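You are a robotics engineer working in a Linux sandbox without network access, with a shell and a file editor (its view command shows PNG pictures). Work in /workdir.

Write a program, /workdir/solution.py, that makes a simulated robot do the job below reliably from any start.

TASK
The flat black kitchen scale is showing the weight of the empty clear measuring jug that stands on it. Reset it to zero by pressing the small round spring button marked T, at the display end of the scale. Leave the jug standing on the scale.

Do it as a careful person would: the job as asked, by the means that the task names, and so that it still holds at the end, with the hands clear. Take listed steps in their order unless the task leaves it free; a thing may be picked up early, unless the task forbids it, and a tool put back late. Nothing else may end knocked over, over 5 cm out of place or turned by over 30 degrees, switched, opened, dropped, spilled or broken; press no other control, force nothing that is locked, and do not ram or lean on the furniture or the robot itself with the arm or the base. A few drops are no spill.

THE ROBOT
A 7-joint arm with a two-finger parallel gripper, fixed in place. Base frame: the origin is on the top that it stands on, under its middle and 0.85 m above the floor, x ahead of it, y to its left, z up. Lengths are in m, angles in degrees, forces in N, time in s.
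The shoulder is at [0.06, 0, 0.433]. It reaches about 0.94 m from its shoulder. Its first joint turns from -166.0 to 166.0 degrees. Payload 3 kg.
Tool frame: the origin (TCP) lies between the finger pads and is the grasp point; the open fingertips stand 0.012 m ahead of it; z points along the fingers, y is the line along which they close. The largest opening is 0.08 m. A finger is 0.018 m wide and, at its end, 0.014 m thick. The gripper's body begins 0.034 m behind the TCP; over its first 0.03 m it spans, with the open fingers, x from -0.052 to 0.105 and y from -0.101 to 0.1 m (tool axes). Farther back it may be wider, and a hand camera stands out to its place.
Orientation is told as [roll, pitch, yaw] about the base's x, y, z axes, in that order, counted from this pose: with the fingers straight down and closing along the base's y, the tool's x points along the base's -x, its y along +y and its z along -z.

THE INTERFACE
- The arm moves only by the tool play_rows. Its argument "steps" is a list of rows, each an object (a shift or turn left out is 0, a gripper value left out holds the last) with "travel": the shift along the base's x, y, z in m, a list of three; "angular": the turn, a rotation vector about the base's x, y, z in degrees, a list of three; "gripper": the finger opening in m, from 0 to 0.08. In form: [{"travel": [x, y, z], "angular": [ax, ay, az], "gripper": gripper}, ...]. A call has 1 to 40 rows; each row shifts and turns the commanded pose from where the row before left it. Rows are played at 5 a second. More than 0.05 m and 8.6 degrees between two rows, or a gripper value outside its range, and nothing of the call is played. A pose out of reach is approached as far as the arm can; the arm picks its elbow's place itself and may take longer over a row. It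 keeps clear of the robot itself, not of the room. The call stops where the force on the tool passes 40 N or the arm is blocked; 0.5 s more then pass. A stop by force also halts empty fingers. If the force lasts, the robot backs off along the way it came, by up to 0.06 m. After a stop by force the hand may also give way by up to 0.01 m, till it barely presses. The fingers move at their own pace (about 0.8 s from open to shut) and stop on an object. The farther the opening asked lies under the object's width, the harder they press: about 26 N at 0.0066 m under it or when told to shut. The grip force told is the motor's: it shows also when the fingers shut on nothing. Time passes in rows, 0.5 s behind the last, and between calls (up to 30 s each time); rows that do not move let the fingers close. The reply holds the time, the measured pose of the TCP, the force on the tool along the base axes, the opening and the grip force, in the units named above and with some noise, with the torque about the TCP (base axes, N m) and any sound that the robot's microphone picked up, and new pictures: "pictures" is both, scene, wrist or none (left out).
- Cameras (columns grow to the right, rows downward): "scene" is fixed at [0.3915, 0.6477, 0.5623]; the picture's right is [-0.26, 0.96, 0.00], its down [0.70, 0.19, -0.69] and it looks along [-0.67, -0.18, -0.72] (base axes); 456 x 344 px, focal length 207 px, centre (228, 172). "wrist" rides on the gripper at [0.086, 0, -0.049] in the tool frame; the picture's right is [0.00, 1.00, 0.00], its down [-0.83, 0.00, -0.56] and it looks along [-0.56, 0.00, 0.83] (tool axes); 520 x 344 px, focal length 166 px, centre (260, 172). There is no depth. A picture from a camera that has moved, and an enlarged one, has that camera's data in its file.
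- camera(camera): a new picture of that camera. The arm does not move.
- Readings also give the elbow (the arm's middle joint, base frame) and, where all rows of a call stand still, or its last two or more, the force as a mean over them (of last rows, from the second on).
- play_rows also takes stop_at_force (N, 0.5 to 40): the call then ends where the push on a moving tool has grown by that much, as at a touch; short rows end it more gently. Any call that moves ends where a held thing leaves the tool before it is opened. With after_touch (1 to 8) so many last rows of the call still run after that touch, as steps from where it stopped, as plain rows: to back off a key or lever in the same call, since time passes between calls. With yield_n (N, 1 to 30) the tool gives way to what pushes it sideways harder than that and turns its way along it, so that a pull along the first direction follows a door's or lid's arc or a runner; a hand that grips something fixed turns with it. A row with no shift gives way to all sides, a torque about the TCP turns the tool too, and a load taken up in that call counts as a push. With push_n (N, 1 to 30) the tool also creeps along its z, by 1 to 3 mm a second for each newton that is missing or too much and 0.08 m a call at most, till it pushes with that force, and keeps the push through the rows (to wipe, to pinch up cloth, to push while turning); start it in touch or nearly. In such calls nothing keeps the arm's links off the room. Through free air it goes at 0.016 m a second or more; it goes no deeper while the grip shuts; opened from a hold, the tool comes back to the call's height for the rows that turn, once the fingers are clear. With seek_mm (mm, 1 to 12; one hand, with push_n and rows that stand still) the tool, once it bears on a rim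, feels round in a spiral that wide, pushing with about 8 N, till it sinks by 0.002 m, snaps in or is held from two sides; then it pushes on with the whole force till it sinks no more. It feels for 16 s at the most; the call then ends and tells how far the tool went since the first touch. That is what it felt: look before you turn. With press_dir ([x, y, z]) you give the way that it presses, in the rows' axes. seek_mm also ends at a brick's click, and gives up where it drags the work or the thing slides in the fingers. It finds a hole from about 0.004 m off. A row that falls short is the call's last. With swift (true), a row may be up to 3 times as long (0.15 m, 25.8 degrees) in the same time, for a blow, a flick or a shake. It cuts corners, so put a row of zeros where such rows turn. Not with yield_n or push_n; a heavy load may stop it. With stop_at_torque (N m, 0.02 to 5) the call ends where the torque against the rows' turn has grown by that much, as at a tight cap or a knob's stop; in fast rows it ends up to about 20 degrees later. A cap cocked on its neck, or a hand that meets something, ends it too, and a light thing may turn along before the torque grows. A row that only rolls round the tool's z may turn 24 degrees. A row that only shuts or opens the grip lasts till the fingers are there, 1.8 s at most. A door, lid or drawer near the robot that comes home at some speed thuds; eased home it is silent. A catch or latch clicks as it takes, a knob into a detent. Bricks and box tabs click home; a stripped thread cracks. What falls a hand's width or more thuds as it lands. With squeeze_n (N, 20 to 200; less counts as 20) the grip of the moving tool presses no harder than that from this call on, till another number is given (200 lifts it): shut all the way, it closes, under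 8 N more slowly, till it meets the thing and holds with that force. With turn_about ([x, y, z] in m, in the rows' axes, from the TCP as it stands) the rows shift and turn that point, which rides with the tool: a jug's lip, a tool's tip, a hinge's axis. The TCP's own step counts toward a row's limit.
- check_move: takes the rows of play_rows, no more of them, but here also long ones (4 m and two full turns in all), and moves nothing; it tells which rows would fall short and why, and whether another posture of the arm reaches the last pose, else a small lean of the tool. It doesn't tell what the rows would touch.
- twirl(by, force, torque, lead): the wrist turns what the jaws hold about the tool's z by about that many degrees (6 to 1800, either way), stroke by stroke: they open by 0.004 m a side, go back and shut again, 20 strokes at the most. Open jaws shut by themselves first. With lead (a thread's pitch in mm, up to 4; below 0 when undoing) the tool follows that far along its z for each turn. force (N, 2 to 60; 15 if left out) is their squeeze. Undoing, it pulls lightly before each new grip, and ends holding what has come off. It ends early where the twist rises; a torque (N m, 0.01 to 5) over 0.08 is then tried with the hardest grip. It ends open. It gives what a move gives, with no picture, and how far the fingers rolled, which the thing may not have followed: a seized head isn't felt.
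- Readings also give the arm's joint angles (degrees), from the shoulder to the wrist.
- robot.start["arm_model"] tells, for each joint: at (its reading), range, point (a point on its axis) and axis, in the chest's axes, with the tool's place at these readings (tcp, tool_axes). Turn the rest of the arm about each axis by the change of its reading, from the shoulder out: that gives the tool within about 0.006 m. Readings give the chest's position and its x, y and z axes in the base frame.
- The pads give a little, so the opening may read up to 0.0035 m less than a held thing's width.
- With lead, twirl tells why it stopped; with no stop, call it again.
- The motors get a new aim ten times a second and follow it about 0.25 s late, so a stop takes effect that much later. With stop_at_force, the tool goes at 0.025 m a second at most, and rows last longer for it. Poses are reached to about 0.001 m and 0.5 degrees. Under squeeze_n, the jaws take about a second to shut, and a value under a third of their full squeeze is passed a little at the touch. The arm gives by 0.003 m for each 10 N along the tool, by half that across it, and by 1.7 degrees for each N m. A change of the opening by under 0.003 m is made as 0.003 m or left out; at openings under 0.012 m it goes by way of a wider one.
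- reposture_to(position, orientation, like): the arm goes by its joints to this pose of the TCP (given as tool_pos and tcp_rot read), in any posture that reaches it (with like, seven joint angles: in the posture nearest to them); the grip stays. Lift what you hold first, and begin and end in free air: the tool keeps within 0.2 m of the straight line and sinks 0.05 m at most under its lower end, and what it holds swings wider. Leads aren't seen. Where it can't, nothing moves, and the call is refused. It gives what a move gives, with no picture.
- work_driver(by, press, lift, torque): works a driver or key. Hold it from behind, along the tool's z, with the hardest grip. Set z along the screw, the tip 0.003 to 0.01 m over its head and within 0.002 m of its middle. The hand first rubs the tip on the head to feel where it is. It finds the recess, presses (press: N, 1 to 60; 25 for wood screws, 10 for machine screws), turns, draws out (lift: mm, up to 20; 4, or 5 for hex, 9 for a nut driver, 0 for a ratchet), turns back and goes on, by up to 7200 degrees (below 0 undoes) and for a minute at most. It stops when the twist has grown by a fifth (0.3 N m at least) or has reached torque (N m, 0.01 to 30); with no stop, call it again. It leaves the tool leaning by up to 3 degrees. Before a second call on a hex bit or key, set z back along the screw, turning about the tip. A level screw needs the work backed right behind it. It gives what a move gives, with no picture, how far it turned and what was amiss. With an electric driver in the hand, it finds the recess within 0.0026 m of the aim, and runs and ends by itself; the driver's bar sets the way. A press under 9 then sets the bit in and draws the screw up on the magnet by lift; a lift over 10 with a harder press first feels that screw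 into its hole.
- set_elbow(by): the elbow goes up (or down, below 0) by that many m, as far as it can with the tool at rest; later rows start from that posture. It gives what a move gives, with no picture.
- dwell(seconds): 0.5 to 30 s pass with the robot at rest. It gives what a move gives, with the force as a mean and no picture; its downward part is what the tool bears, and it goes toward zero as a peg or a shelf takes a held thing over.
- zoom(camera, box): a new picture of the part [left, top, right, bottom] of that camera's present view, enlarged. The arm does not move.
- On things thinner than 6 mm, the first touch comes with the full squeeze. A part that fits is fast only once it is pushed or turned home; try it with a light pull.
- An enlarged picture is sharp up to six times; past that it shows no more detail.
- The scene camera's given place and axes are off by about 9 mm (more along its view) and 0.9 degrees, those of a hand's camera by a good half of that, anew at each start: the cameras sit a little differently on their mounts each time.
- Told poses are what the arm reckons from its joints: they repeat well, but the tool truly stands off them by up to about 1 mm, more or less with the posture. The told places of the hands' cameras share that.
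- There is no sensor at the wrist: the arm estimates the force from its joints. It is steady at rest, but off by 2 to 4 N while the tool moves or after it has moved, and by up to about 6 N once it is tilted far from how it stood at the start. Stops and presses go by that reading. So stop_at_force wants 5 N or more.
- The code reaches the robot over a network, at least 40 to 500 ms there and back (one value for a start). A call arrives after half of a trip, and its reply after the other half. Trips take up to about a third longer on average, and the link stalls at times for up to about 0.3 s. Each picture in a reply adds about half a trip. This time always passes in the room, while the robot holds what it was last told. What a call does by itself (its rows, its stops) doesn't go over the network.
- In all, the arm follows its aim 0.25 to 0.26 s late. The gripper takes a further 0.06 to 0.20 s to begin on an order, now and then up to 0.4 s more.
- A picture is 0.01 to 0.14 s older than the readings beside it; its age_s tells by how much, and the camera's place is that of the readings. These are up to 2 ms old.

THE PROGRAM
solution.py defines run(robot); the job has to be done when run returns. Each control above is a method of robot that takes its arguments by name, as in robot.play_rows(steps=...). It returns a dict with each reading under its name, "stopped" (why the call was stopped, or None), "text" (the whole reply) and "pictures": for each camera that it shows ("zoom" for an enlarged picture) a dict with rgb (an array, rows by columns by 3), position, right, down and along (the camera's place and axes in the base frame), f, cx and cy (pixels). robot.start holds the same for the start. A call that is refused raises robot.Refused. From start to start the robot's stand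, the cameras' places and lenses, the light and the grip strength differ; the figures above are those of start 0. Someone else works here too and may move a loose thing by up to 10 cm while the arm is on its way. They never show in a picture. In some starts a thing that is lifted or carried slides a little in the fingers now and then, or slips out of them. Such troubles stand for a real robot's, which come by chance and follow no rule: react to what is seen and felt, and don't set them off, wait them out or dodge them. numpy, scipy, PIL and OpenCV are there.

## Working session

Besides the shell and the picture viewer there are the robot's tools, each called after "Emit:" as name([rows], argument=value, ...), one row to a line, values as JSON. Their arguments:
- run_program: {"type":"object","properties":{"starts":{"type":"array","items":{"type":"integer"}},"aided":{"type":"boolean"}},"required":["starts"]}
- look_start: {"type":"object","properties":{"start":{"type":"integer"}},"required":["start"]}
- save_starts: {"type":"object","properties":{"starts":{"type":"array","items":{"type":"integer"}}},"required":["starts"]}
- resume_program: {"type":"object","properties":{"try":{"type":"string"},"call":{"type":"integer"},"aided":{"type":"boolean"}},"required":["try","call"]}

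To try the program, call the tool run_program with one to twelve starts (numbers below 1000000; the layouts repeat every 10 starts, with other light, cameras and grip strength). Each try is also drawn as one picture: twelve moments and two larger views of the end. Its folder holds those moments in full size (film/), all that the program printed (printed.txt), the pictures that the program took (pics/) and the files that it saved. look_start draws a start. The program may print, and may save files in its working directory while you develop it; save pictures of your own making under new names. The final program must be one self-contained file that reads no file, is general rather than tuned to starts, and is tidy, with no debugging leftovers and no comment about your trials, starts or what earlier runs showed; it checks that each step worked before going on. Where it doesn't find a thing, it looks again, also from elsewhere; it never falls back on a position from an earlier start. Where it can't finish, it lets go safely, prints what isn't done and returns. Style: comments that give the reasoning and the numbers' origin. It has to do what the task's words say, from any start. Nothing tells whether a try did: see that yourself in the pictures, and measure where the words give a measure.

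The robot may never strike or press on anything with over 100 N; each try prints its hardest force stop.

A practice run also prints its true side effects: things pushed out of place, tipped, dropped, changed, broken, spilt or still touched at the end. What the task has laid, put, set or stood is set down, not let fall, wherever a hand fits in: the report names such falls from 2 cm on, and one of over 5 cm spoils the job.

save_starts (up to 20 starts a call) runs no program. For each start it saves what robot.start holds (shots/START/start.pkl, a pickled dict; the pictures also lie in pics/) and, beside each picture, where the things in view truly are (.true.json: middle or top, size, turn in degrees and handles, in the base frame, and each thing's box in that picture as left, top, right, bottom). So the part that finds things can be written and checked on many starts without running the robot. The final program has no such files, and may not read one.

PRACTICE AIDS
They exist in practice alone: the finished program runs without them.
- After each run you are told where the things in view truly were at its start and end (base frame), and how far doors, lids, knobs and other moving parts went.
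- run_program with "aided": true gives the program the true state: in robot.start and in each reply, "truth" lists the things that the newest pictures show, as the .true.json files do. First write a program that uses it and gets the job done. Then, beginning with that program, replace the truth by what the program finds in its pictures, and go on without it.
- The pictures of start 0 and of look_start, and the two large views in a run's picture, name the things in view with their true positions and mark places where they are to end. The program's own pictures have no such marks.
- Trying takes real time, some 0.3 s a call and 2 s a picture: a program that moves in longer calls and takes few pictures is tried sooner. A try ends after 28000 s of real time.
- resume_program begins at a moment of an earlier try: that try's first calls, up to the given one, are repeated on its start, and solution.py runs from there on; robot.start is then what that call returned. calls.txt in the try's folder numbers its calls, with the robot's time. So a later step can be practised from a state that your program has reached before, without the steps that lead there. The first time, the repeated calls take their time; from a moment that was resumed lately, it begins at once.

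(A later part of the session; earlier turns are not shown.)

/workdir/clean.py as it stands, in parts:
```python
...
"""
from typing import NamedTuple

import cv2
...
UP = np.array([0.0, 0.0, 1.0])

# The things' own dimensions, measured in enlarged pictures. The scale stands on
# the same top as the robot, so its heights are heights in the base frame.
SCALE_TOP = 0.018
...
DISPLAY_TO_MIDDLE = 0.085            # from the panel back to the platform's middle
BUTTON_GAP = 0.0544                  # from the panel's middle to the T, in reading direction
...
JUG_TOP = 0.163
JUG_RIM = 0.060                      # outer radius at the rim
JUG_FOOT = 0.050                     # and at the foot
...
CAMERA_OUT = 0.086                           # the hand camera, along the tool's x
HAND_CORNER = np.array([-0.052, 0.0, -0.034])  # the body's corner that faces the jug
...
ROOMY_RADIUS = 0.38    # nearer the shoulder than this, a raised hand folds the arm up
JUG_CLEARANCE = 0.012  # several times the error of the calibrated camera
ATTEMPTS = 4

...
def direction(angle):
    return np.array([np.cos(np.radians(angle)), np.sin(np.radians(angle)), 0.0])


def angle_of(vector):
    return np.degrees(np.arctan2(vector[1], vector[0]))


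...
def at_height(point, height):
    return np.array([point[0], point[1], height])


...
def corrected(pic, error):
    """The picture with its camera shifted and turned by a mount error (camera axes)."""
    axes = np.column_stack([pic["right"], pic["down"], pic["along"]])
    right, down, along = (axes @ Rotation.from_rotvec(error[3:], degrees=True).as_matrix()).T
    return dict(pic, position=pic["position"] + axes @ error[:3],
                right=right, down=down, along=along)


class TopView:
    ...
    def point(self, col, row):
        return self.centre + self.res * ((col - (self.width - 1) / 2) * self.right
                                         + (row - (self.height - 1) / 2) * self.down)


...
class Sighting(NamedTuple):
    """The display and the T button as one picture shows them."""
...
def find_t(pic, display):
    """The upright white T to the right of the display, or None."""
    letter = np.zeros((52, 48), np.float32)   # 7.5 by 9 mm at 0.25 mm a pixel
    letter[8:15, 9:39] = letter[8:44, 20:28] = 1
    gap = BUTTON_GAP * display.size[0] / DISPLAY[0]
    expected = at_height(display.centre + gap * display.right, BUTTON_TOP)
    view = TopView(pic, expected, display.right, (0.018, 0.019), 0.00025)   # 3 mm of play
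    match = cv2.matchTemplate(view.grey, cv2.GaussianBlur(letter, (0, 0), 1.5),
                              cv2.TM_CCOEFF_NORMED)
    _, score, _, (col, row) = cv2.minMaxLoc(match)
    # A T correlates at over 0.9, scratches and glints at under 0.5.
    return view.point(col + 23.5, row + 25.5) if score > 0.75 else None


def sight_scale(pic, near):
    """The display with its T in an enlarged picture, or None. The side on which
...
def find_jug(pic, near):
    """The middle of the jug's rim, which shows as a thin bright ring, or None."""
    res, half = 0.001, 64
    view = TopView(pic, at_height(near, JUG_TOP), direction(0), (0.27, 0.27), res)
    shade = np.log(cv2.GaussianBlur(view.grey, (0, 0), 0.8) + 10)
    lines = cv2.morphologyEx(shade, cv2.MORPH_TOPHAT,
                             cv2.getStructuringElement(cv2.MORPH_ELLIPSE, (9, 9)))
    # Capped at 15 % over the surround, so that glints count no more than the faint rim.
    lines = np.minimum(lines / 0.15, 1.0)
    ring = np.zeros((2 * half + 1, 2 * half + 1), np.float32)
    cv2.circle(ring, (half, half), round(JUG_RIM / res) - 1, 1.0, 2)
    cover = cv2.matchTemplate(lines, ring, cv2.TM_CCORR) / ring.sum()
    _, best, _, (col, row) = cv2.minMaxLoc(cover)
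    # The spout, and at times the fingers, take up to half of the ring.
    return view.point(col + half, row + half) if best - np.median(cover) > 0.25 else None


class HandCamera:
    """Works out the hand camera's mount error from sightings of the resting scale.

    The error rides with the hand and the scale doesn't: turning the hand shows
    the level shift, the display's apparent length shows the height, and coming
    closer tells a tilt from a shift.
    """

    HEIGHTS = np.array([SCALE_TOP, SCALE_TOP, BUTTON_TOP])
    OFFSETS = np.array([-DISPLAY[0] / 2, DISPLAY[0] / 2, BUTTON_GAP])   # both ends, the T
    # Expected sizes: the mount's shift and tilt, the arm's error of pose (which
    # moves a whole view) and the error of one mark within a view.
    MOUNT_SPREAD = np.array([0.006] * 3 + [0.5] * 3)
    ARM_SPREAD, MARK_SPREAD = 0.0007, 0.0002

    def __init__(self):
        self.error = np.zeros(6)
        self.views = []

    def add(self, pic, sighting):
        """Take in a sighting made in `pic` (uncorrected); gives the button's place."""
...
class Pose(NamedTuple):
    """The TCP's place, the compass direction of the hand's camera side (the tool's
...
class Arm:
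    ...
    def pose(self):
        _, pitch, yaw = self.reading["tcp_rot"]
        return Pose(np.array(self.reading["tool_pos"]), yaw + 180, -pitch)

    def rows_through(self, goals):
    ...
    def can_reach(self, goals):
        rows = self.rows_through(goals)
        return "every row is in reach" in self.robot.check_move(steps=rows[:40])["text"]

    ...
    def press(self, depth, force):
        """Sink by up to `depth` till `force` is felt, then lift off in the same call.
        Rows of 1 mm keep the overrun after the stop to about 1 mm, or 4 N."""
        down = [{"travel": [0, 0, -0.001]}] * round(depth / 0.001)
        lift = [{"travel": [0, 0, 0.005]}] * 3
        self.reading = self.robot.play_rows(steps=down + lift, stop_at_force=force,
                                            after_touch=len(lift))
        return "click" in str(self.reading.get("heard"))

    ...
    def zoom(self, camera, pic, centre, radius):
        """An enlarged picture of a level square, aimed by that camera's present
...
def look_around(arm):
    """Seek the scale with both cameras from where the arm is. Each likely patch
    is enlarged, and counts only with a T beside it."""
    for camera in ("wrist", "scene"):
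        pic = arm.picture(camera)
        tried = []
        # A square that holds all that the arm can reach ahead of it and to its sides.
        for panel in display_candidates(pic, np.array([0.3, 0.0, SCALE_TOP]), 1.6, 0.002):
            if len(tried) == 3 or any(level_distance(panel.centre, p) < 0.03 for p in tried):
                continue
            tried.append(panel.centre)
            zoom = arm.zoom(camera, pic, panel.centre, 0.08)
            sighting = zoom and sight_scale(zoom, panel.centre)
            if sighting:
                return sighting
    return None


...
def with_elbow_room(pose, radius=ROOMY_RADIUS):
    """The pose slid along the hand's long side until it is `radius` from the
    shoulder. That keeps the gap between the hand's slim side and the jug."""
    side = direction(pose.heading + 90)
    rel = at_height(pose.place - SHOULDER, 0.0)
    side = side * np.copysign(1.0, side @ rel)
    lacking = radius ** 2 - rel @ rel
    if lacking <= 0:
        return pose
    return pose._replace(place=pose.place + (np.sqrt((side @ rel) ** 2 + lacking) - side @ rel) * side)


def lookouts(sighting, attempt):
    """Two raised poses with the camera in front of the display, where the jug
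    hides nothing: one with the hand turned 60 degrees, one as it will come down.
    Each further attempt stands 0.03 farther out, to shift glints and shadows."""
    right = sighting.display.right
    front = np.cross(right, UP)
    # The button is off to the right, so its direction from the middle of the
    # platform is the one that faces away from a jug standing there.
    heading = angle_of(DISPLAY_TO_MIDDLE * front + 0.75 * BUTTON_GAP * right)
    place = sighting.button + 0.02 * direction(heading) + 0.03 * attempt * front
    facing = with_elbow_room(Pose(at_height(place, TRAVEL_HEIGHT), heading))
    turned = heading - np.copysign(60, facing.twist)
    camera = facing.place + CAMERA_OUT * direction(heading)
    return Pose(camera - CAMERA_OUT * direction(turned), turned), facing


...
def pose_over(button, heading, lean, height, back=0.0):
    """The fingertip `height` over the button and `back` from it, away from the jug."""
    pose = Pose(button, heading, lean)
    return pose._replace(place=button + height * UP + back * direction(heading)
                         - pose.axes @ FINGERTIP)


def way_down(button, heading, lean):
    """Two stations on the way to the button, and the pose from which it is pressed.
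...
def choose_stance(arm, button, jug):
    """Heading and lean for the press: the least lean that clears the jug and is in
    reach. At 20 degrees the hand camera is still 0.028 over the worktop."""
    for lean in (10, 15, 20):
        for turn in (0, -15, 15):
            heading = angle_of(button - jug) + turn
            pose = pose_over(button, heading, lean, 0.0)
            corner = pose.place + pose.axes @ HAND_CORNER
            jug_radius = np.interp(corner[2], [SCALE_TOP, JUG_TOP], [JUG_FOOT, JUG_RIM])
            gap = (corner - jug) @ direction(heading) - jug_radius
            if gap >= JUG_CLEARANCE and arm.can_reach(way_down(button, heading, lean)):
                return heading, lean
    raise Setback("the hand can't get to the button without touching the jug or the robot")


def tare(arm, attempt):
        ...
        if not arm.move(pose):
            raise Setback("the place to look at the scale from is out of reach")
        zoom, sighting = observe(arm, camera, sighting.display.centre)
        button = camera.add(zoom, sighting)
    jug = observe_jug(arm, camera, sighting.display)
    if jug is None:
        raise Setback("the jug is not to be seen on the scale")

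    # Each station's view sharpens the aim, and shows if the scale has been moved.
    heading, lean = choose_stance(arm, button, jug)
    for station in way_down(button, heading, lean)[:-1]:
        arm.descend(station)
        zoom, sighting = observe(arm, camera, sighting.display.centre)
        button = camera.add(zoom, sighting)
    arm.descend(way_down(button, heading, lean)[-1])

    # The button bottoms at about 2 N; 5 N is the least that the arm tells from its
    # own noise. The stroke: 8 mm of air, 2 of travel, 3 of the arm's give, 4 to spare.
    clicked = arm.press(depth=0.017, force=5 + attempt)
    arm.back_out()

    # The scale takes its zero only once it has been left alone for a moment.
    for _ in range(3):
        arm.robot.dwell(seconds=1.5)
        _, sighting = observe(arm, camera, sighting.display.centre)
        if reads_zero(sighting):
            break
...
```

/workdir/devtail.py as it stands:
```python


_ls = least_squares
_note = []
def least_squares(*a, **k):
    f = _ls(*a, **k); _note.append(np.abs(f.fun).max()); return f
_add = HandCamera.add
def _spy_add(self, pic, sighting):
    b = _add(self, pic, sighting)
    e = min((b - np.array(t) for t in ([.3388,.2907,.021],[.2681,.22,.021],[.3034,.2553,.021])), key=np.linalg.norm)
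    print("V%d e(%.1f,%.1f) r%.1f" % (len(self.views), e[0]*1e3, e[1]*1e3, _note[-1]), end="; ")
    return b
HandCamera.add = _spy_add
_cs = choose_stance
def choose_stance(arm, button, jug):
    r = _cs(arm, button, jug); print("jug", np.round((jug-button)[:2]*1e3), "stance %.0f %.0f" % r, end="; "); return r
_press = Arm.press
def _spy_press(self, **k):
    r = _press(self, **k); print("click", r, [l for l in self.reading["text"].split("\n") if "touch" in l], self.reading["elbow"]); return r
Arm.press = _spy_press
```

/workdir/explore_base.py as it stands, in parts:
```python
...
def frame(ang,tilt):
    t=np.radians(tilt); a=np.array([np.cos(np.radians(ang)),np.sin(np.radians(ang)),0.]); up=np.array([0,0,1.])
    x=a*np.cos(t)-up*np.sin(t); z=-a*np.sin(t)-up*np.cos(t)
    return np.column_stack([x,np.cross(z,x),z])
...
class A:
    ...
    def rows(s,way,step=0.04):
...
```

View /tmp/a.png

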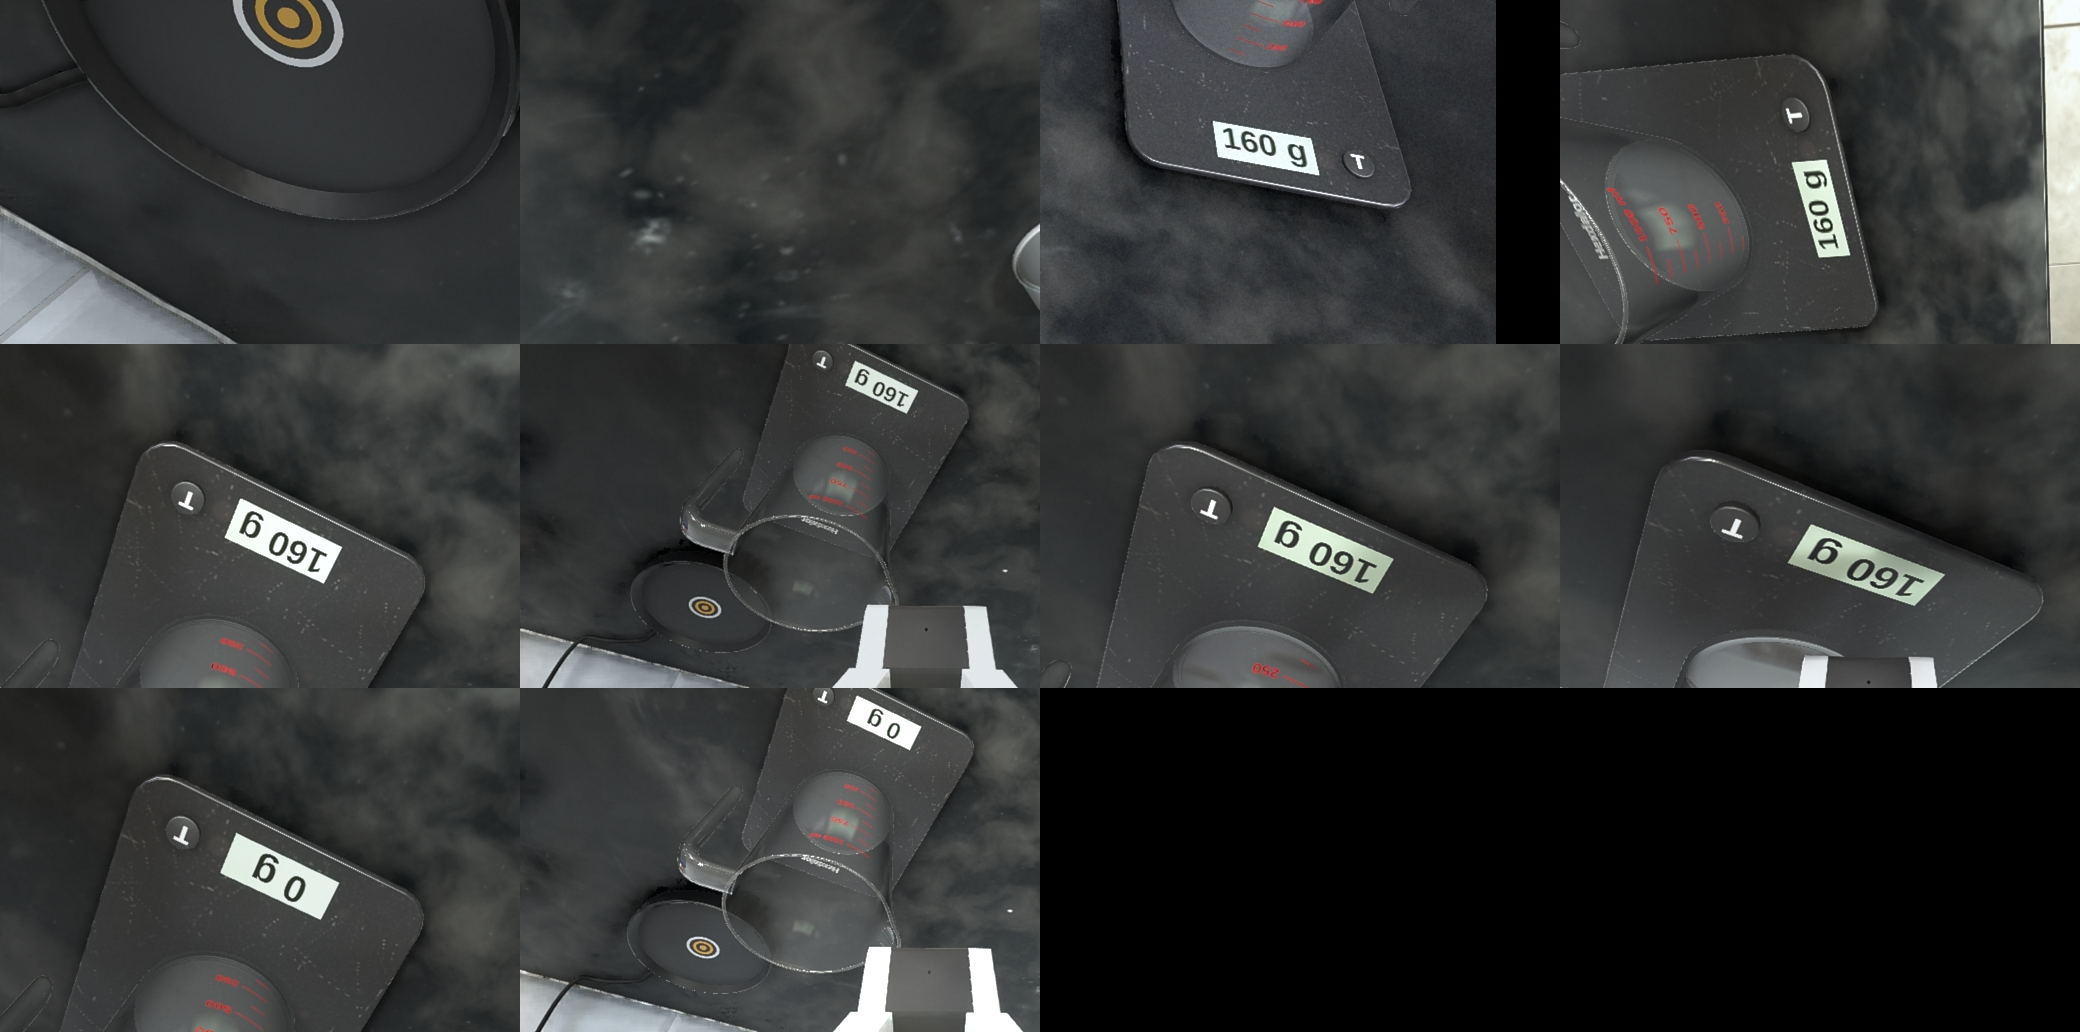

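```bash
cd /workdir; cat > /tmp/t5.py <<'E'
import sys,glob,json; sys.path.insert(0,'/workdir')
from clean import *
import clean
from PIL import Image
np.set_printoptions(precision=1,suppress=True,linewidth=200)
BT=[np.array(b) for b in ([.3388,.2907,.021],[.2681,.22,.021],[.3034,.2553,.021])]
def load(f):
    d={k:np.array(v) if isinstance(v,list) else v for k,v in json.load(open(f[:-4]+'.json')).items()}; d['rgb']=np.array(Image.open(f).convert('RGB')); return d
mm=cv2.minMaxLoc; last=[]
def spy(m): r=mm(m); last.append(m); return r
cv2.minMaxLoc=spy
ls=clean.least_squares; F=[]
def l2(*a,**k): f=ls(*a,**k); F.append(f); return f
clean.least_squares=l2
if __name__=='__main__':
  for d in sorted(glob.glob('/workdir/runs/006_*')):
    s=int(d.split('start')[1]); B=BT[s%10%3]; D=at_height(B+direction(45)*0.0544,.018)
    Z=[load(f) for f in sorted(glob.glob(d+'/pics/*zoom.png'))][-7:]
    cam=HandCamera()
    for k in (0,1,3,4): cam.add(Z[k],sight_scale(corrected(Z[k],cam.error),D))
    r=F[-1].fun
    print(s,'prior',r[:6],'shared',r[6:].reshape(4,8)[:,:2].ravel(),'marks',np.abs(r[6:].reshape(4,8)[:,2:]).max(1))
    find_jug(corrected(Z[2],cam.error),B+[.0995,-.022,0]); m=last[-1].copy(); _,b,_,c=mm(m); med=np.median(m); cv2.circle(m,c,10,0,-1)
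    print('    jug best %.2f second %.2f median %.2f'%(b,m.max(),med))
E
python3 /tmp/t5.py
```

```text
0 prior [ 0.7  0.3 -0.3  0.2  0.   0.5] shared [ 0.   0.2 -0.   0.1 -0.  -0.   0.  -0.3] marks [0.8 0.8 0.5 0.6]
    jug best 0.70 second 0.25 median 0.10
12 prior [-0.3  0.7  1.  -1.3  0.7  0.7] shared [-0.1  0.1 -0.1  0.3 -0.1  0.1  0.2 -0.5] marks [1.1 0.7 0.2 0.7]
    jug best 0.68 second 0.23 median 0.10
13 prior [-0.1 -0.1  0.7  0.2 -0.1  0.6] shared [-0.1  0.3 -0.2  0.5  0.3 -0.5  0.  -0.3] marks [1.1 1.1 0.3 0.8]
    jug best 0.76 second 0.27 median 0.11
3 prior [-1.2  0.4 -0.3 -0.  -1.1 -0.5] shared [-0.2  0.1  0.2  0.5 -0.2 -0.2  0.1 -0.4] marks [0.9 0.8 0.1 0.7]
    jug best 0.66 second 0.30 median 0.13
4 prior [-0.   1.1  0.2  0.5 -0.3 -0.1] shared [-0.   0.1  0.5  0.1 -0.2  0.3 -0.2 -0.6] marks [0.7 0.9 0.2 0.7]
    jug best 0.75 second 0.27 median 0.10
6 prior [ 0.1  0.4 -2.4  0.8  0.5  0.7] shared [-0.   0.3  0.  -0.2  0.2 -0.1 -0.2 -0.1] marks [0.5 0.8 0.1 0.5]
    jug best 0.68 second 0.30 median 0.14
```

```bash
cd /workdir; python3 - <<'E'
s=open('clean.py').read()
def rep(a,b):
    global s
    assert s.count(a)==1,a
    s=s.replace(a,b)
rep('''    # The spout, and at times the fingers, take up to half of the ring.
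    return view.point(col + half, row + half) if best - np.median(cover) > 0.25 else None''',
'''    # Less the spout and what the fingers hide, the rim fills about half of the ring
    # more than the worktop's mottling does; chance fits stay under a fifth.
    return view.point(col + half, row + half) if best - np.median(cover) > 0.3 else None''')
rep('''    # Expected sizes: the mount's shift and tilt, the arm's error of pose (which
    # moves a whole view) and the error of one mark within a view.
    MOUNT_SPREAD = np.array([0.006] * 3 + [0.5] * 3)''',
'''    # Expected sizes: the mount's shift (most along the view) and tilt and the arm's
    # error of pose, which moves a whole view, as the robot's description gives
    # them; and the error of one mark within a view, about a pixel.
    MOUNT_SPREAD = np.array([0.005, 0.005, 0.008, 0.5, 0.5, 0.5])''')
rep('''    """Two raised poses with the camera in front of the display, where the jug
    hides nothing: one with the hand turned 60 degrees, one as it will come down.
    Each further attempt stands 0.03 farther out, to shift glints and shadows."""
    right = sighting.display.right
    front = np.cross(right, UP)
    # The button is off to the right, so its direction from the middle of the
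    # platform is the one that faces away from a jug standing there.
    heading = angle_of(DISPLAY_TO_MIDDLE * front + 0.75 * BUTTON_GAP * right)
''','''    """Raised poses with the camera in front of the display, where the jug hides
    nothing: facing the jug, turned by 60 degrees about the camera, and facing it
    again. Without that repeat, a shift of the scale would pass for a mount error.
    Each further attempt stands 0.03 farther out, to shift glints and shadows."""
    front = np.cross(sighting.display.right, UP)
    # Seen from the platform, the button lies about 25 degrees off the front.
    heading = angle_of(front) + 25
''')
rep('''    return Pose(camera - CAMERA_OUT * direction(turned), turned), facing''',
'''    return facing, Pose(camera - CAMERA_OUT * direction(turned), turned), facing''')
rep('''    side = side * np.copysign(1.0, side @ rel)
    lacking = radius ** 2 - rel @ rel
    if lacking <= 0:
        return pose
    return pose._replace(place=pose.place + (np.sqrt((side @ rel) ** 2 + lacking) - side @ rel) * side)
''','''    outward = side @ rel
    lacking = max(radius ** 2 - rel @ rel, 0.0)
    slide = np.copysign(np.sqrt(outward ** 2 + lacking), outward) - outward
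    return pose._replace(place=pose.place + slide * side)
''')
rep('''        rows = self.rows_through(goals)
        return "every row is in reach" in self.robot.check_move(steps=rows[:40])["text"]''',
'''        reply = self.robot.check_move(steps=self.rows_through(goals))
        return "every row is in reach" in reply["text"]''')
rep('''        """Sink by up to `depth` till `force` is felt, then lift off in the same call.
        Rows of 1 mm keep the overrun after the stop to about 1 mm, or 4 N."""''',
'''        """Sink by up to `depth` till `force` is felt, then lift off in the same call;
        tells whether a click was heard. Rows of 1 mm keep the overrun after the stop
        to about 1 mm, or 4 N."""''')
open('clean.py','w').write(s)
E
cat > faults.py <<'E'


_mode = {}
_run = run
def run(robot):
    y = robot.start["tool_pos"][1]
    _mode["m"] = min({0.4264: "miss", 0.2487: "blind", 0.1466: "moved_high", 0.3479: "moved_low", 0.343: "lean"}.items(), key=lambda k: abs(k[0] - y))[1]
    _mode["n"] = 0
    print("FAULT", _mode["m"])
    _run(robot)
_add2 = HandCamera.add
def _fault_add(self, pic, sighting):
    m, k = _mode["m"], len(self.views)
    if _mode["n"] == 0 and ((m == "moved_high" and k >= 1) or (m == "moved_low" and k >= 4)):
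        d = np.array([0.010, 0.008, 0])
        sighting = Sighting(sighting.pic, sighting.display._replace(centre=sighting.display.centre + d), sighting.button + d)
    try:
        b = _add2(self, pic, sighting)
    except Setback:
        _mode["n"] += 1
        raise
    if m == "miss" and k == 4 and _mode["n"] == 0:
        _mode["n"] += 1
        return b + 0.032 * direction(45)
    return b
HandCamera.add = _fault_add
_la = look_around
def look_around(arm):
    r = _la(arm)
    if _mode["m"] == "blind" and _mode["n"] < 4:
        _mode["n"] += 1
        print("look", arm.reading["tool_pos"], arm.reading["elbow"], r is not None)
        return None
    return r
_cs2 = choose_stance
def choose_stance(arm, button, jug):
    if _mode["m"] == "lean":
        jug = jug + 0.0105 * direction(angle_of(button - jug))
    return _cs2(arm, button, jug)
E
cat clean.py devtail.py faults.py > solution.py
```

```text
(no output)
```

Emit:
run_program(starts=[1,2,3,7,5])

```text
start 1: the program ran to its end; ended at 101 s after 65 calls; force stops 0; side effects: none; picture: runs/007_start1/film.png
truly, at the start (base frame, m): kitchen scale tare button middle [0.268, 0.22, 0.019], slid to -0.0 (shut 0.0, open 0.002); measuring jug middle [0.37, 0.175, 0.091], turned -135.0 degrees; kitchen scale middle [0.368, 0.198, 0.009], turned -135.0 degrees; top drawer middle [0.422, 0.282, -0.144], slid to 0.0 (shut 0.0, open 0.38)
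truly, at the end (base frame, m): kitchen scale tare button middle [0.268, 0.22, 0.019], slid to -0.0 (shut 0.0, open 0.002); measuring jug middle [0.37, 0.175, 0.091], turned -135.0 degrees; kitchen scale middle [0.368, 0.198, 0.009], turned -135.0 degrees
truly, parts that move: kitchen scale tare button slides from 0 (shut) to 2 (open) mm: -0 at the start, -0 to -0 on the way, -0 at the end; top drawer slides from 0 (shut) to 380 (open) mm: 0 at the start, 0 to 0 on the way, 0 at the end; middle drawer slides from 0 (shut) to 380 (open) mm: 0 at the start, 0 to 0 on the way, 0 at the end
FAULT miss
V1 e(2.8,1.0) r0.9; V2 e(0.3,2.8) r0.7; V3 e(0.3,2.7) r0.8; jug [110. -32.] stance 164 10; V4 e(0.4,2.7) r0.7; V5 e(0.3,2.4) r0.8; click False ['a touch in row 12; it went on from row 18'] [0.1521, 0.2459, 0.6271]
Attempt 1: the display doesn't read 0 g, and no click was heard.
V1 e(2.9,1.6) r0.9; V2 e(0.4,3.2) r0.7; V3 e(0.4,3.1) r0.8; jug [110. -32.] stance 164 10; V4 e(0.3,2.6) r0.7; V5 e(0.1,2.3) r0.9; click True ['a touch in row 13; it went on from row 18'] [0.147, 0.2499, 0.6251]
Done: the scale reads 0 g, the jug stands on it and the hand is clear.

start 2: the program ran to its end; ended at 53 s after 52 calls; force stops 0; side effects: none; picture: runs/007_start2/film.png
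truly, at the start (base frame, m): measuring jug middle [0.405, 0.21, 0.091], turned -135.0 degrees; kitchen scale middle [0.403, 0.233, 0.009], turned -135.0 degrees; kettle base middle [0.544, -0.035, 0.012], turned -135.0 degrees; kettle switch middle [0.898, 0.418, 0.202], turned to 0.0 degrees (shut 0.0, open 14.0)
truly, at the end (base frame, m): kitchen scale tare button middle [0.303, 0.255, 0.019], slid to -0.0 (shut 0.0, open 0.002); measuring jug middle [0.405, 0.21, 0.091], turned -135.0 degrees; kitchen scale middle [0.403, 0.233, 0.009], turned -135.0 degrees
truly, parts that move: kettle switch turns from 0 (shut) to 14 (open) degrees: 0 at the start, 0 to 0 on the way, 0 at the end; kitchen scale tare button slides from 0 (shut) to 2 (open) mm: -0 at the start, -0 to -0 on the way, -0 at the end; kitchen timer dial turns from 0 (shut) to 355 (open) degrees: 0 at the start, 0 to 0 on the way, 0 at the end; top drawer slides from 0 (shut) to 380 (open) mm: 0 at the start, 0 to 0 on the way, 0 at the end; middle drawer slides from 0 (shut) to 380 (open) mm: 0 at the start, 0 to 0 on the way, 0 at the end
FAULT blind
look [0.5014, 0.2487, 0.3307] [0.1349, 0.0419, 0.748] True
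look [0.2028, 0.3945, 0.3286] [0.039, 0.0179, 0.758] True
look [-0.0128, 0.4143, 0.3304] [0.011, 0.0008, 0.7559] True
look [0.4049, 0.2399, 0.3303] [0.0651, 0.0069, 0.7599] True
V1 e(-1.1,-1.3) r0.9; V2 e(0.2,-0.5) r0.9; V3 e(-0.2,-0.2) r0.9; jug [111. -33.] stance 163 10; V4 e(0.1,-0.5) r0.9; V5 e(-0.1,-1.1) r0.9; click True ['a touch in row 12; it went on from row 18'] [0.162, 0.2401, 0.63]
Done: the scale reads 0 g, the jug stands on it and the hand is clear.

start 3: the program ran to its end; ended at 45 s after 42 calls; force stops 0; side effects: none; picture: runs/007_start3/film.png
truly, at the start (base frame, m): kitchen scale tare button middle [0.339, 0.291, 0.019], slid to -0.0 (shut 0.0, open 0.002); measuring jug middle [0.441, 0.246, 0.091], turned -135.0 degrees; kitchen scale middle [0.438, 0.269, 0.009], turned -135.0 degrees; kettle base middle [0.58, 0.0, 0.012], turned -135.0 degrees; kettle base plug middle [0.607, -0.225, 0.17], turned -135.0 degrees; kettle base cord middle [0.603, -0.18, 0.038]
truly, at the end (base frame, m): kitchen scale tare button middle [0.339, 0.291, 0.019], slid to -0.0 (shut 0.0, open 0.002); measuring jug middle [0.441, 0.246, 0.091], turned -135.0 degrees; kitchen scale middle [0.438, 0.269, 0.009], turned -135.0 degrees
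truly, parts that move: kitchen scale tare button slides from 0 (shut) to 2 (open) mm: -0 at the start, -0 to -0 on the way, -0 at the end; top drawer slides from 0 (shut) to 380 (open) mm: 0 at the start, 0 to 0 on the way, 0 at the end; middle drawer slides from 0 (shut) to 380 (open) mm: 0 at the start, 0 to 0 on the way, 0 at the end
FAULT moved_high
V1 e(-0.4,11.1) r0.4; V2 e(-4.2,13.0) r0.6; Attempt 1: the views of the scale disagree; it may have been moved.
V1 e(-0.6,11.5) r0.1; V2 e(-2.7,0.5) r1.4; V3 e(-2.6,0.2) r1.5; jug [110. -34.] stance 163 10; V4 e(-2.7,0.1) r1.5; V5 e(-2.6,-0.4) r1.5; click True ['a touch in row 13; it went on from row 18'] [0.1839, 0.229, 0.6301]
Done: the scale reads 0 g, the jug stands on it and the hand is clear.

start 7: the program ran to its end; ended at 56 s after 53 calls; force stops 0; side effects: none; picture: runs/007_start7/film.png
truly, at the start (base frame, m): kitchen scale tare button middle [0.268, 0.22, 0.019], slid to -0.0 (shut 0.0, open 0.002); measuring jug middle [0.37, 0.175, 0.091], turned -135.0 degrees; kitchen scale middle [0.368, 0.198, 0.009], turned -135.0 degrees
truly, at the end (base frame, m): kitchen scale tare button middle [0.268, 0.22, 0.019], slid to -0.0 (shut 0.0, open 0.002); measuring jug middle [0.37, 0.175, 0.091], turned -135.0 degrees; kitchen scale middle [0.368, 0.198, 0.009], turned -135.0 degrees
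truly, parts that move: kitchen scale tare button slides from 0 (shut) to 2 (open) mm: -0 at the start, -0 to -0 on the way, -0 at the end; top drawer slides from 0 (shut) to 380 (open) mm: 0 at the start, 0 to 0 on the way, 0 at the end; middle drawer slides from 0 (shut) to 380 (open) mm: 0 at the start, 0 to 0 on the way, 0 at the end
FAULT moved_low
V1 e(2.7,-4.0) r0.4; V2 e(-0.5,-0.2) r0.9; V3 e(-0.4,-0.3) r0.9; jug [111. -32.] stance 164 10; V4 e(-0.2,-0.0) r1.0; Attempt 1: the views of the scale disagree; it may have been moved.
V1 e(2.6,-4.0) r0.2; V2 e(-0.8,0.4) r0.6; V3 e(-0.5,0.1) r0.6; jug [110. -33.] stance 163 10; V4 e(-0.1,0.4) r1.0; V5 e(-0.0,-0.2) r1.2; click True ['a touch in row 12; it went on from row 18'] [0.1451, 0.2518, 0.6229]
Done: the scale reads 0 g, the jug stands on it and the hand is clear.

start 5: the program ran to its end; ended at 38 s after 31 calls; force stops 0; side effects: none; picture: runs/007_start5/film.png
truly, at the start (base frame, m): kitchen scale tare button middle [0.303, 0.255, 0.019], slid to -0.0 (shut 0.0, open 0.002); measuring jug middle [0.405, 0.21, 0.091], turned -135.0 degrees; kitchen scale middle [0.403, 0.233, 0.009], turned -135.0 degrees; top drawer middle [0.457, 0.317, -0.144], slid to 0.0 (shut 0.0, open 0.38)
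truly, at the end (base frame, m): kitchen scale tare button middle [0.303, 0.255, 0.019], slid to -0.0 (shut 0.0, open 0.002); measuring jug middle [0.405, 0.21, 0.091], turned -135.0 degrees; kitchen scale middle [0.403, 0.233, 0.009], turned -135.0 degrees
truly, parts that move: kitchen scale tare button slides from 0 (shut) to 2 (open) mm: -0 at the start, -0 to -0 on the way, -0 at the end; top drawer slides from 0 (shut) to 380 (open) mm: 0 at the start, 0 to 0 on the way, 0 at the end; middle drawer slides from 0 (shut) to 380 (open) mm: 0 at the start, 0 to 0 on the way, 0 at the end
FAULT lean
V1 e(4.2,2.3) r0.4; V2 e(-0.7,-0.2) r0.6; V3 e(-0.6,-0.2) r0.6; jug [100. -32.] stance 162 20; V4 e(-0.6,-0.6) r0.8; V5 e(0.1,-0.5) r1.1; click True ['a touch in row 12; it went on from row 18'] [0.0879, 0.2759, 0.606]
Done: the scale reads 0 g, the jug stands on it and the hand is clear.
```

```bash
cd /workdir; python3 - <<'E'
s=open('clean.py').read()
def rep(a,b):
    global s
    assert s.count(a)==1,a
    s=s.replace(a,b)
rep('''# The things' own dimensions, measured in enlarged pictures. The scale stands on
# the same top as the robot, so its heights are heights in the base frame.''',
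'''# The things' own dimensions: heights from their listed sizes, the rest measured in
# enlarged pictures. The scale stands on the same top as the robot, so its heights
# are heights in the base frame.''')
rep('''JUG_CLEARANCE = 0.012  # several times the error of the calibrated camera
''','''# Gaps to the jug, the one wished for and the least: four times and twice the
# 0.003 by which the calibrated camera may still be off.
JUG_CLEARANCES = (0.012, 0.006)
''')
rep('''    # A T correlates at over 0.9, scratches and glints at under 0.5.
''','''    # A T correlates near 1; a scratch or glint fits one stroke at most, about half.
''')
rep('''    # Less the spout and what the fingers hide, the rim fills about half of the ring
    # more than the worktop's mottling does; chance fits stay under a fifth.
''','''    # The median is what the worktop's mottling fills. The spout and the fingers may
    # take half of the ring, while a stray line only crosses or grazes it.
''')
rep('''    for lean in (10, 15, 20):
        for turn in (0, -15, 15):
            heading = angle_of(button - jug) + turn
            pose = pose_over(button, heading, lean, 0.0)
            corner = pose.place + pose.axes @ HAND_CORNER
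            jug_radius = np.interp(corner[2], [SCALE_TOP, JUG_TOP], [JUG_FOOT, JUG_RIM])
            gap = (corner - jug) @ direction(heading) - jug_radius
            if gap >= JUG_CLEARANCE and arm.can_reach(way_down(button, heading, lean)):
                return heading, lean
''','''    for clearance, lean, turn in product(JUG_CLEARANCES, (10, 15, 20), (0, -15, 15)):
        heading = angle_of(button - jug) + turn
        pose = pose_over(button, heading, lean, 0.0)
        corner = pose.place + pose.axes @ HAND_CORNER
        jug_radius = np.interp(corner[2], [SCALE_TOP, JUG_TOP], [JUG_FOOT, JUG_RIM])
        gap = (corner - jug) @ direction(heading) - jug_radius
        if gap >= clearance and arm.can_reach(way_down(button, heading, lean)):
            return heading, lean
''')
rep('''from typing import NamedTuple
''','''from itertools import product
from typing import NamedTuple
''')
rep('''    # The button bottoms at about 2 N; 5 N is the least that the arm tells from its
    # own noise. The stroke: 8 mm of air, 2 of travel, 3 of the arm's give, 4 to spare.
''','''    # The button's spring is light, and 5 N is the least that the arm tells from its own
    # noise; each further attempt adds 1 N in case that noise stopped the last one.
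    # The stroke: 8 mm of air, 2 of travel, 3 of the arm's give and 4 to spare.
''')
rep('''    """The pose slid along the hand's long side until it is `radius` from the
    shoulder. That keeps the gap between the hand's slim side and the jug."""''',
'''    """The pose slid along the hand's long side until it is at least `radius` from
    the shoulder. That keeps the gap between the hand's slim side and the jug."""''')
rep('''    # Each station's view sharpens the aim, and shows if the scale has been moved.
    heading, lean = choose_stance(arm, button, jug)
''','''    heading, lean = choose_stance(arm, button, jug)
    # Each station's view sharpens the aim, and shows if the scale has been moved.
''')
rep('''        # A square that holds all that the arm can reach ahead of it and to its sides.
''','''        # A square that holds the worktop within reach, ahead of the arm and to its sides.
''')
open('clean.py','w').write(s)
E
cp clean.py solution.py; python3 -c "import solution"; awk 'length>100' solution.py; wc -l solution.py
cat > /tmp/ends.py <<'E'
import sys,glob,re
from PIL import Image, ImageDraw
ds=sorted([d for p in sys.argv[1:] for d in glob.glob(f'/workdir/runs/{p}_start*')])
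M=Image.new('RGB',(6*260,172*((len(ds)+5)//6)))
for k,d in enumerate(ds):
    im=Image.open(sorted(glob.glob(d+'/pics/*zoom.png'))[-1]).convert('RGB').rotate(180).resize((260,172),Image.LANCZOS)
    ImageDraw.Draw(im).text((200,158),d.split('start')[1],fill='yellow'); M.paste(im,(k%6*260,k//6*172))
M.save('/tmp/a.png')
E
```

```text
595 solution.py
```

Emit:
run_program(starts=[100,211,322,433,544,655,766,877,988,1099,20481,731254])

```text
start 100: the program ran to its end; ended at 42 s after 31 calls; force stops 0; side effects: none; picture: runs/008_start100/film.png
truly, at the start (base frame, m): kitchen scale tare button middle [0.339, 0.291, 0.019], slid to -0.0 (shut 0.0, open 0.002); measuring jug middle [0.441, 0.246, 0.091], turned -135.0 degrees; kitchen scale middle [0.438, 0.269, 0.009], turned -135.0 degrees; kettle base middle [0.58, 0.0, 0.012], turned -135.0 degrees; kettle base cord middle [0.603, -0.18, 0.038]; top drawer middle [0.493, 0.352, -0.144], slid to 0.0 (shut 0.0, open 0.38)
truly, at the end (base frame, m): kitchen scale tare button middle [0.339, 0.291, 0.019], slid to -0.0 (shut 0.0, open 0.002); measuring jug middle [0.441, 0.246, 0.091], turned -135.0 degrees; kitchen scale middle [0.438, 0.269, 0.009], turned -135.0 degrees
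truly, parts that move: kitchen scale tare button slides from 0 (shut) to 2 (open) mm: -0 at the start, -0 to -0 on the way, -0 at the end; top drawer slides from 0 (shut) to 380 (open) mm: 0 at the start, 0 to 0 on the way, 0 at the end; middle drawer slides from 0 (shut) to 380 (open) mm: 0 at the start, 0 to 0 on the way, 0 at the end
Done: the scale reads 0 g, the jug stands on it and the hand is clear.

start 211: the program ran to its end; ended at 36 s after 35 calls; force stops 0; side effects: none; picture: runs/008_start211/film.png
truly, at the start (base frame, m): kitchen scale tare button middle [0.268, 0.22, 0.019], slid to -0.0 (shut 0.0, open 0.002); measuring jug middle [0.37, 0.175, 0.091], turned -135.0 degrees; kitchen scale middle [0.368, 0.198, 0.009], turned -135.0 degrees; kettle base middle [0.509, -0.071, 0.012], turned -135.0 degrees; kettle switch middle [0.862, 0.383, 0.202], turned to 0.0 degrees (shut 0.0, open 14.0)
truly, at the end (base frame, m): kitchen scale tare button middle [0.268, 0.22, 0.019], slid to -0.0 (shut 0.0, open 0.002); measuring jug middle [0.37, 0.175, 0.091], turned -135.0 degrees; kitchen scale middle [0.368, 0.198, 0.009], turned -135.0 degrees
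truly, parts that move: kitchen scale tare button slides from 0 (shut) to 2 (open) mm: -0 at the start, -0 to -0 on the way, -0 at the end; kettle switch turns from 0 (shut) to 14 (open) degrees: 0 at the start, 0 to 0 on the way, 0 at the end; top drawer slides from 0 (shut) to 380 (open) mm: 0 at the start, 0 to 0 on the way, 0 at the end; middle drawer slides from 0 (shut) to 380 (open) mm: 0 at the start, 0 to 0 on the way, 0 at the end
Done: the scale reads 0 g, the jug stands on it and the hand is clear.

start 322: the program ran to its end; ended at 36 s after 31 calls; force stops 0; side effects: none; picture: runs/008_start322/film.png
truly, at the start (base frame, m): kitchen scale tare button middle [0.303, 0.255, 0.019], slid to -0.0 (shut 0.0, open 0.002); measuring jug middle [0.405, 0.21, 0.091], turned -135.0 degrees; kitchen scale middle [0.403, 0.233, 0.009], turned -135.0 degrees
truly, at the end (base frame, m): kitchen scale tare button middle [0.303, 0.255, 0.019], slid to -0.0 (shut 0.0, open 0.002); measuring jug middle [0.405, 0.21, 0.091], turned -135.0 degrees; kitchen scale middle [0.403, 0.233, 0.009], turned -135.0 degrees
truly, parts that move: kitchen scale tare button slides from 0 (shut) to 2 (open) mm: -0 at the start, -0 to -0 on the way, -0 at the end; top drawer slides from 0 (shut) to 380 (open) mm: 0 at the start, 0 to 0 on the way, 0 at the end; middle drawer slides from 0 (shut) to 380 (open) mm: 0 at the start, 0 to 0 on the way, 0 at the end
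Done: the scale reads 0 g, the jug stands on it and the hand is clear.

start 433: the program ran to its end; ended at 45 s after 31 calls; force stops 0; side effects: none; picture: runs/008_start433/film.png
truly, at the start (base frame, m): kitchen scale tare button middle [0.339, 0.291, 0.019], slid to -0.0 (shut 0.0, open 0.002); measuring jug middle [0.441, 0.246, 0.091], turned -135.0 degrees; kitchen scale middle [0.438, 0.269, 0.009], turned -135.0 degrees
truly, at the end (base frame, m): kitchen scale tare button middle [0.339, 0.291, 0.019], slid to -0.0 (shut 0.0, open 0.002); measuring jug middle [0.441, 0.246, 0.091], turned -135.0 degrees; kitchen scale middle [0.438, 0.269, 0.009], turned -135.0 degrees
truly, parts that move: kitchen scale tare button slides from 0 (shut) to 2 (open) mm: -0 at the start, -0 to -0 on the way, -0 at the end; top drawer slides from 0 (shut) to 380 (open) mm: 0 at the start, 0 to 0 on the way, 0 at the end; middle drawer slides from 0 (shut) to 380 (open) mm: 0 at the start, 0 to 0 on the way, 0 at the end
Done: the scale reads 0 g, the jug stands on it and the hand is clear.

start 544: the program ran to its end; ended at 37 s after 31 calls; force stops 0; side effects: none; picture: runs/008_start544/film.png
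truly, at the start (base frame, m): kitchen scale tare button middle [0.268, 0.22, 0.019], slid to -0.0 (shut 0.0, open 0.002); measuring jug middle [0.37, 0.175, 0.091], turned -135.0 degrees; kitchen scale middle [0.368, 0.198, 0.009], turned -135.0 degrees
truly, at the end (base frame, m): kitchen scale tare button middle [0.268, 0.22, 0.019], slid to -0.0 (shut 0.0, open 0.002); measuring jug middle [0.37, 0.175, 0.091], turned -135.0 degrees; kitchen scale middle [0.368, 0.198, 0.009], turned -135.0 degrees
truly, parts that move: kitchen scale tare button slides from 0 (shut) to 2 (open) mm: -0 at the start, -0 to -0 on the way, -0 at the end; top drawer slides from 0 (shut) to 380 (open) mm: 0 at the start, 0 to 0 on the way, 0 at the end
Done: the scale reads 0 g, the jug stands on it and the hand is clear.

start 655: the program ran to its end; ended at 37 s after 35 calls; force stops 0; side effects: none; picture: runs/008_start655/film.png
truly, at the start (base frame, m): kitchen scale tare button middle [0.303, 0.255, 0.019], slid to -0.0 (shut 0.0, open 0.002); kettle base middle [0.544, -0.035, 0.012], turned -135.0 degrees; measuring jug middle [0.405, 0.21, 0.091], turned -135.0 degrees; kitchen scale middle [0.403, 0.233, 0.009], turned -135.0 degrees; kettle base plug middle [0.571, -0.26, 0.17], turned -135.0 degrees; kettle base cord middle [0.567, -0.215, 0.038]; kitchen timer dial middle [0.403, -0.304, 0.048], turned to 0.0 degrees (shut 0.0, open 355.0); microwave plug middle [0.458, -0.373, 0.17], turned -135.0 degrees
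truly, at the end (base frame, m): kitchen scale tare button middle [0.303, 0.255, 0.019], slid to -0.0 (shut 0.0, open 0.002); measuring jug middle [0.405, 0.21, 0.091], turned -135.0 degrees; kitchen scale middle [0.403, 0.233, 0.009], turned -135.0 degrees
truly, parts that move: kitchen scale tare button slides from 0 (shut) to 2 (open) mm: -0 at the start, -0 to -0 on the way, -0 at the end; kitchen timer dial turns from 0 (shut) to 355 (open) degrees: 0 at the start, 0 to 0 on the way, 0 at the end; top drawer slides from 0 (shut) to 380 (open) mm: 0 at the start, 0 to 0 on the way, 0 at the end; middle drawer slides from 0 (shut) to 380 (open) mm: 0 at the start, 0 to 0 on the way, 0 at the end
Done: the scale reads 0 g, the jug stands on it and the hand is clear.

start 766: the program ran to its end; ended at 36 s after 31 calls; force stops 0; side effects: none; picture: runs/008_start766/film.png
truly, at the start (base frame, m): kitchen scale tare button middle [0.339, 0.291, 0.019], slid to -0.0 (shut 0.0, open 0.002); measuring jug middle [0.441, 0.246, 0.091], turned -135.0 degrees; kitchen scale middle [0.438, 0.269, 0.009], turned -135.0 degrees; top drawer middle [0.493, 0.352, -0.144], slid to 0.0 (shut 0.0, open 0.38); kettle base middle [0.58, 0.0, 0.012], turned -135.0 degrees
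truly, at the end (base frame, m): kitchen scale tare button middle [0.339, 0.291, 0.019], slid to -0.0 (shut 0.0, open 0.002); measuring jug middle [0.441, 0.246, 0.091], turned -135.0 degrees; kitchen scale middle [0.438, 0.269, 0.009], turned -135.0 degrees
truly, parts that move: kitchen scale tare button slides from 0 (shut) to 2 (open) mm: -0 at the start, -0 to -0 on the way, -0 at the end; top drawer slides from 0 (shut) to 380 (open) mm: 0 at the start, 0 to 0 on the way, 0 at the end; middle drawer slides from 0 (shut) to 380 (open) mm: 0 at the start, 0 to 0 on the way, 0 at the end
Done: the scale reads 0 g, the jug stands on it and the hand is clear.

start 877: the program ran to its end; ended at 39 s after 34 calls; force stops 0; side effects: none; picture: runs/008_start877/film.png
truly, at the start (base frame, m): kettle base middle [0.509, -0.071, 0.012], turned -135.0 degrees; measuring jug middle [0.37, 0.175, 0.091], turned -135.0 degrees; kitchen scale middle [0.368, 0.198, 0.009], turned -135.0 degrees; kettle base plug middle [0.536, -0.296, 0.17], turned -135.0 degrees; kettle base cord middle [0.532, -0.251, 0.038]
truly, at the end (base frame, m): kitchen scale tare button middle [0.268, 0.22, 0.019], slid to -0.0 (shut 0.0, open 0.002); measuring jug middle [0.37, 0.175, 0.091], turned -135.0 degrees; kitchen scale middle [0.368, 0.198, 0.009], turned -135.0 degrees
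truly, parts that move: kitchen scale tare button slides from 0 (shut) to 2 (open) mm: -0 at the start, -0 to -0 on the way, -0 at the end
Done: the scale reads 0 g, the jug stands on it and the hand is clear.

start 988: the program ran to its end; ended at 38 s after 31 calls; force stops 0; side effects: none; picture: runs/008_start988/film.png
truly, at the start (base frame, m): kitchen scale tare button middle [0.303, 0.255, 0.019], slid to -0.0 (shut 0.0, open 0.002); measuring jug middle [0.405, 0.21, 0.091], turned -135.0 degrees; kitchen scale middle [0.403, 0.233, 0.009], turned -135.0 degrees
truly, at the end (base frame, m): kitchen scale tare button middle [0.303, 0.255, 0.019], slid to -0.0 (shut 0.0, open 0.002); measuring jug middle [0.405, 0.21, 0.091], turned -135.0 degrees; kitchen scale middle [0.403, 0.233, 0.009], turned -135.0 degrees
truly, parts that move: kitchen scale tare button slides from 0 (shut) to 2 (open) mm: -0 at the start, -0 to -0 on the way, -0 at the end; top drawer slides from 0 (shut) to 380 (open) mm: 0 at the start, 0 to 0 on the way, 0 at the end; middle drawer slides from 0 (shut) to 380 (open) mm: 0 at the start, 0 to 0 on the way, 0 at the end
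Done: the scale reads 0 g, the jug stands on it and the hand is clear.

start 1099: the program ran to its end; ended at 36 s after 31 calls; force stops 0; side effects: none; picture: runs/008_start1099/film.png
truly, at the start (base frame, m): kitchen scale tare button middle [0.339, 0.291, 0.019], slid to -0.0 (shut 0.0, open 0.002); measuring jug middle [0.441, 0.246, 0.091], turned -135.0 degrees; kettle base middle [0.58, 0.0, 0.012], turned -135.0 degrees; kettle base plug middle [0.607, -0.225, 0.17], turned -135.0 degrees; kitchen scale middle [0.438, 0.269, 0.009], turned -135.0 degrees; kettle base cord middle [0.603, -0.18, 0.038]; microwave plug middle [0.494, -0.338, 0.17], turned -135.0 degrees; kitchen timer dial middle [0.438, -0.269, 0.048], turned to 0.0 degrees (shut 0.0, open 355.0); flask cup middle [0.364, -0.343, 0.232], turned -135.0 degrees; kitchen timer middle [0.438, -0.269, 0.017], turned -135.0 degrees
truly, at the end (base frame, m): kitchen scale tare button middle [0.339, 0.291, 0.019], slid to -0.0 (shut 0.0, open 0.002); measuring jug middle [0.441, 0.246, 0.091], turned -135.0 degrees; kitchen scale middle [0.438, 0.269, 0.009], turned -135.0 degrees
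truly, parts that move: kitchen scale tare button slides from 0 (shut) to 2 (open) mm: -0 at the start, -0 to -0 on the way, -0 at the end; kitchen timer dial turns from 0 (shut) to 355 (open) degrees: 0 at the start, 0 to 0 on the way, 0 at the end
Done: the scale reads 0 g, the jug stands on it and the hand is clear.

start 20481: the program ran to its end; ended at 43 s after 31 calls; force stops 0; side effects: none; picture: runs/008_start20481/film.png
truly, at the start (base frame, m): kitchen scale tare button middle [0.268, 0.22, 0.019], slid to -0.0 (shut 0.0, open 0.002); measuring jug middle [0.37, 0.175, 0.091], turned -135.0 degrees; kitchen scale middle [0.368, 0.198, 0.009], turned -135.0 degrees
truly, at the end (base frame, m): kitchen scale tare button middle [0.268, 0.22, 0.019], slid to -0.0 (shut 0.0, open 0.002); measuring jug middle [0.37, 0.175, 0.091], turned -135.0 degrees; kitchen scale middle [0.368, 0.198, 0.009], turned -135.0 degrees
truly, parts that move: kitchen scale tare button slides from 0 (shut) to 2 (open) mm: -0 at the start, -0 to -0 on the way, -0 at the end; top drawer slides from 0 (shut) to 380 (open) mm: 0 at the start, 0 to 0 on the way, 0 at the end; middle drawer slides from 0 (shut) to 380 (open) mm: 0 at the start, 0 to 0 on the way, 0 at the end
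Done: the scale reads 0 g, the jug stands on it and the hand is clear.

start 731254: the program ran to its end; ended at 38 s after 31 calls; force stops 0; side effects: none; picture: runs/008_start731254/film.png
truly, at the start (base frame, m): kitchen scale tare button middle [0.268, 0.22, 0.019], slid to -0.0 (shut 0.0, open 0.002); measuring jug middle [0.37, 0.175, 0.091], turned -135.0 degrees; kitchen scale middle [0.368, 0.198, 0.009], turned -135.0 degrees
truly, at the end (base frame, m): kitchen scale tare button middle [0.268, 0.22, 0.019], slid to -0.0 (shut 0.0, open 0.002); measuring jug middle [0.37, 0.175, 0.091], turned -135.0 degrees; kitchen scale middle [0.368, 0.198, 0.009], turned -135.0 degrees
truly, parts that move: kitchen scale tare button slides from 0 (shut) to 2 (open) mm: -0 at the start, -0 to -0 on the way, -0 at the end; top drawer slides from 0 (shut) to 380 (open) mm: 0 at the start, 0 to 0 on the way, 0 at the end; middle drawer slides from 0 (shut) to 380 (open) mm: 0 at the start, 0 to 0 on the way, 0 at the end
Done: the scale reads 0 g, the jug stands on it and the hand is clear.
```

```bash
python3 /tmp/ends.py 008
```

```text
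(no output)
```

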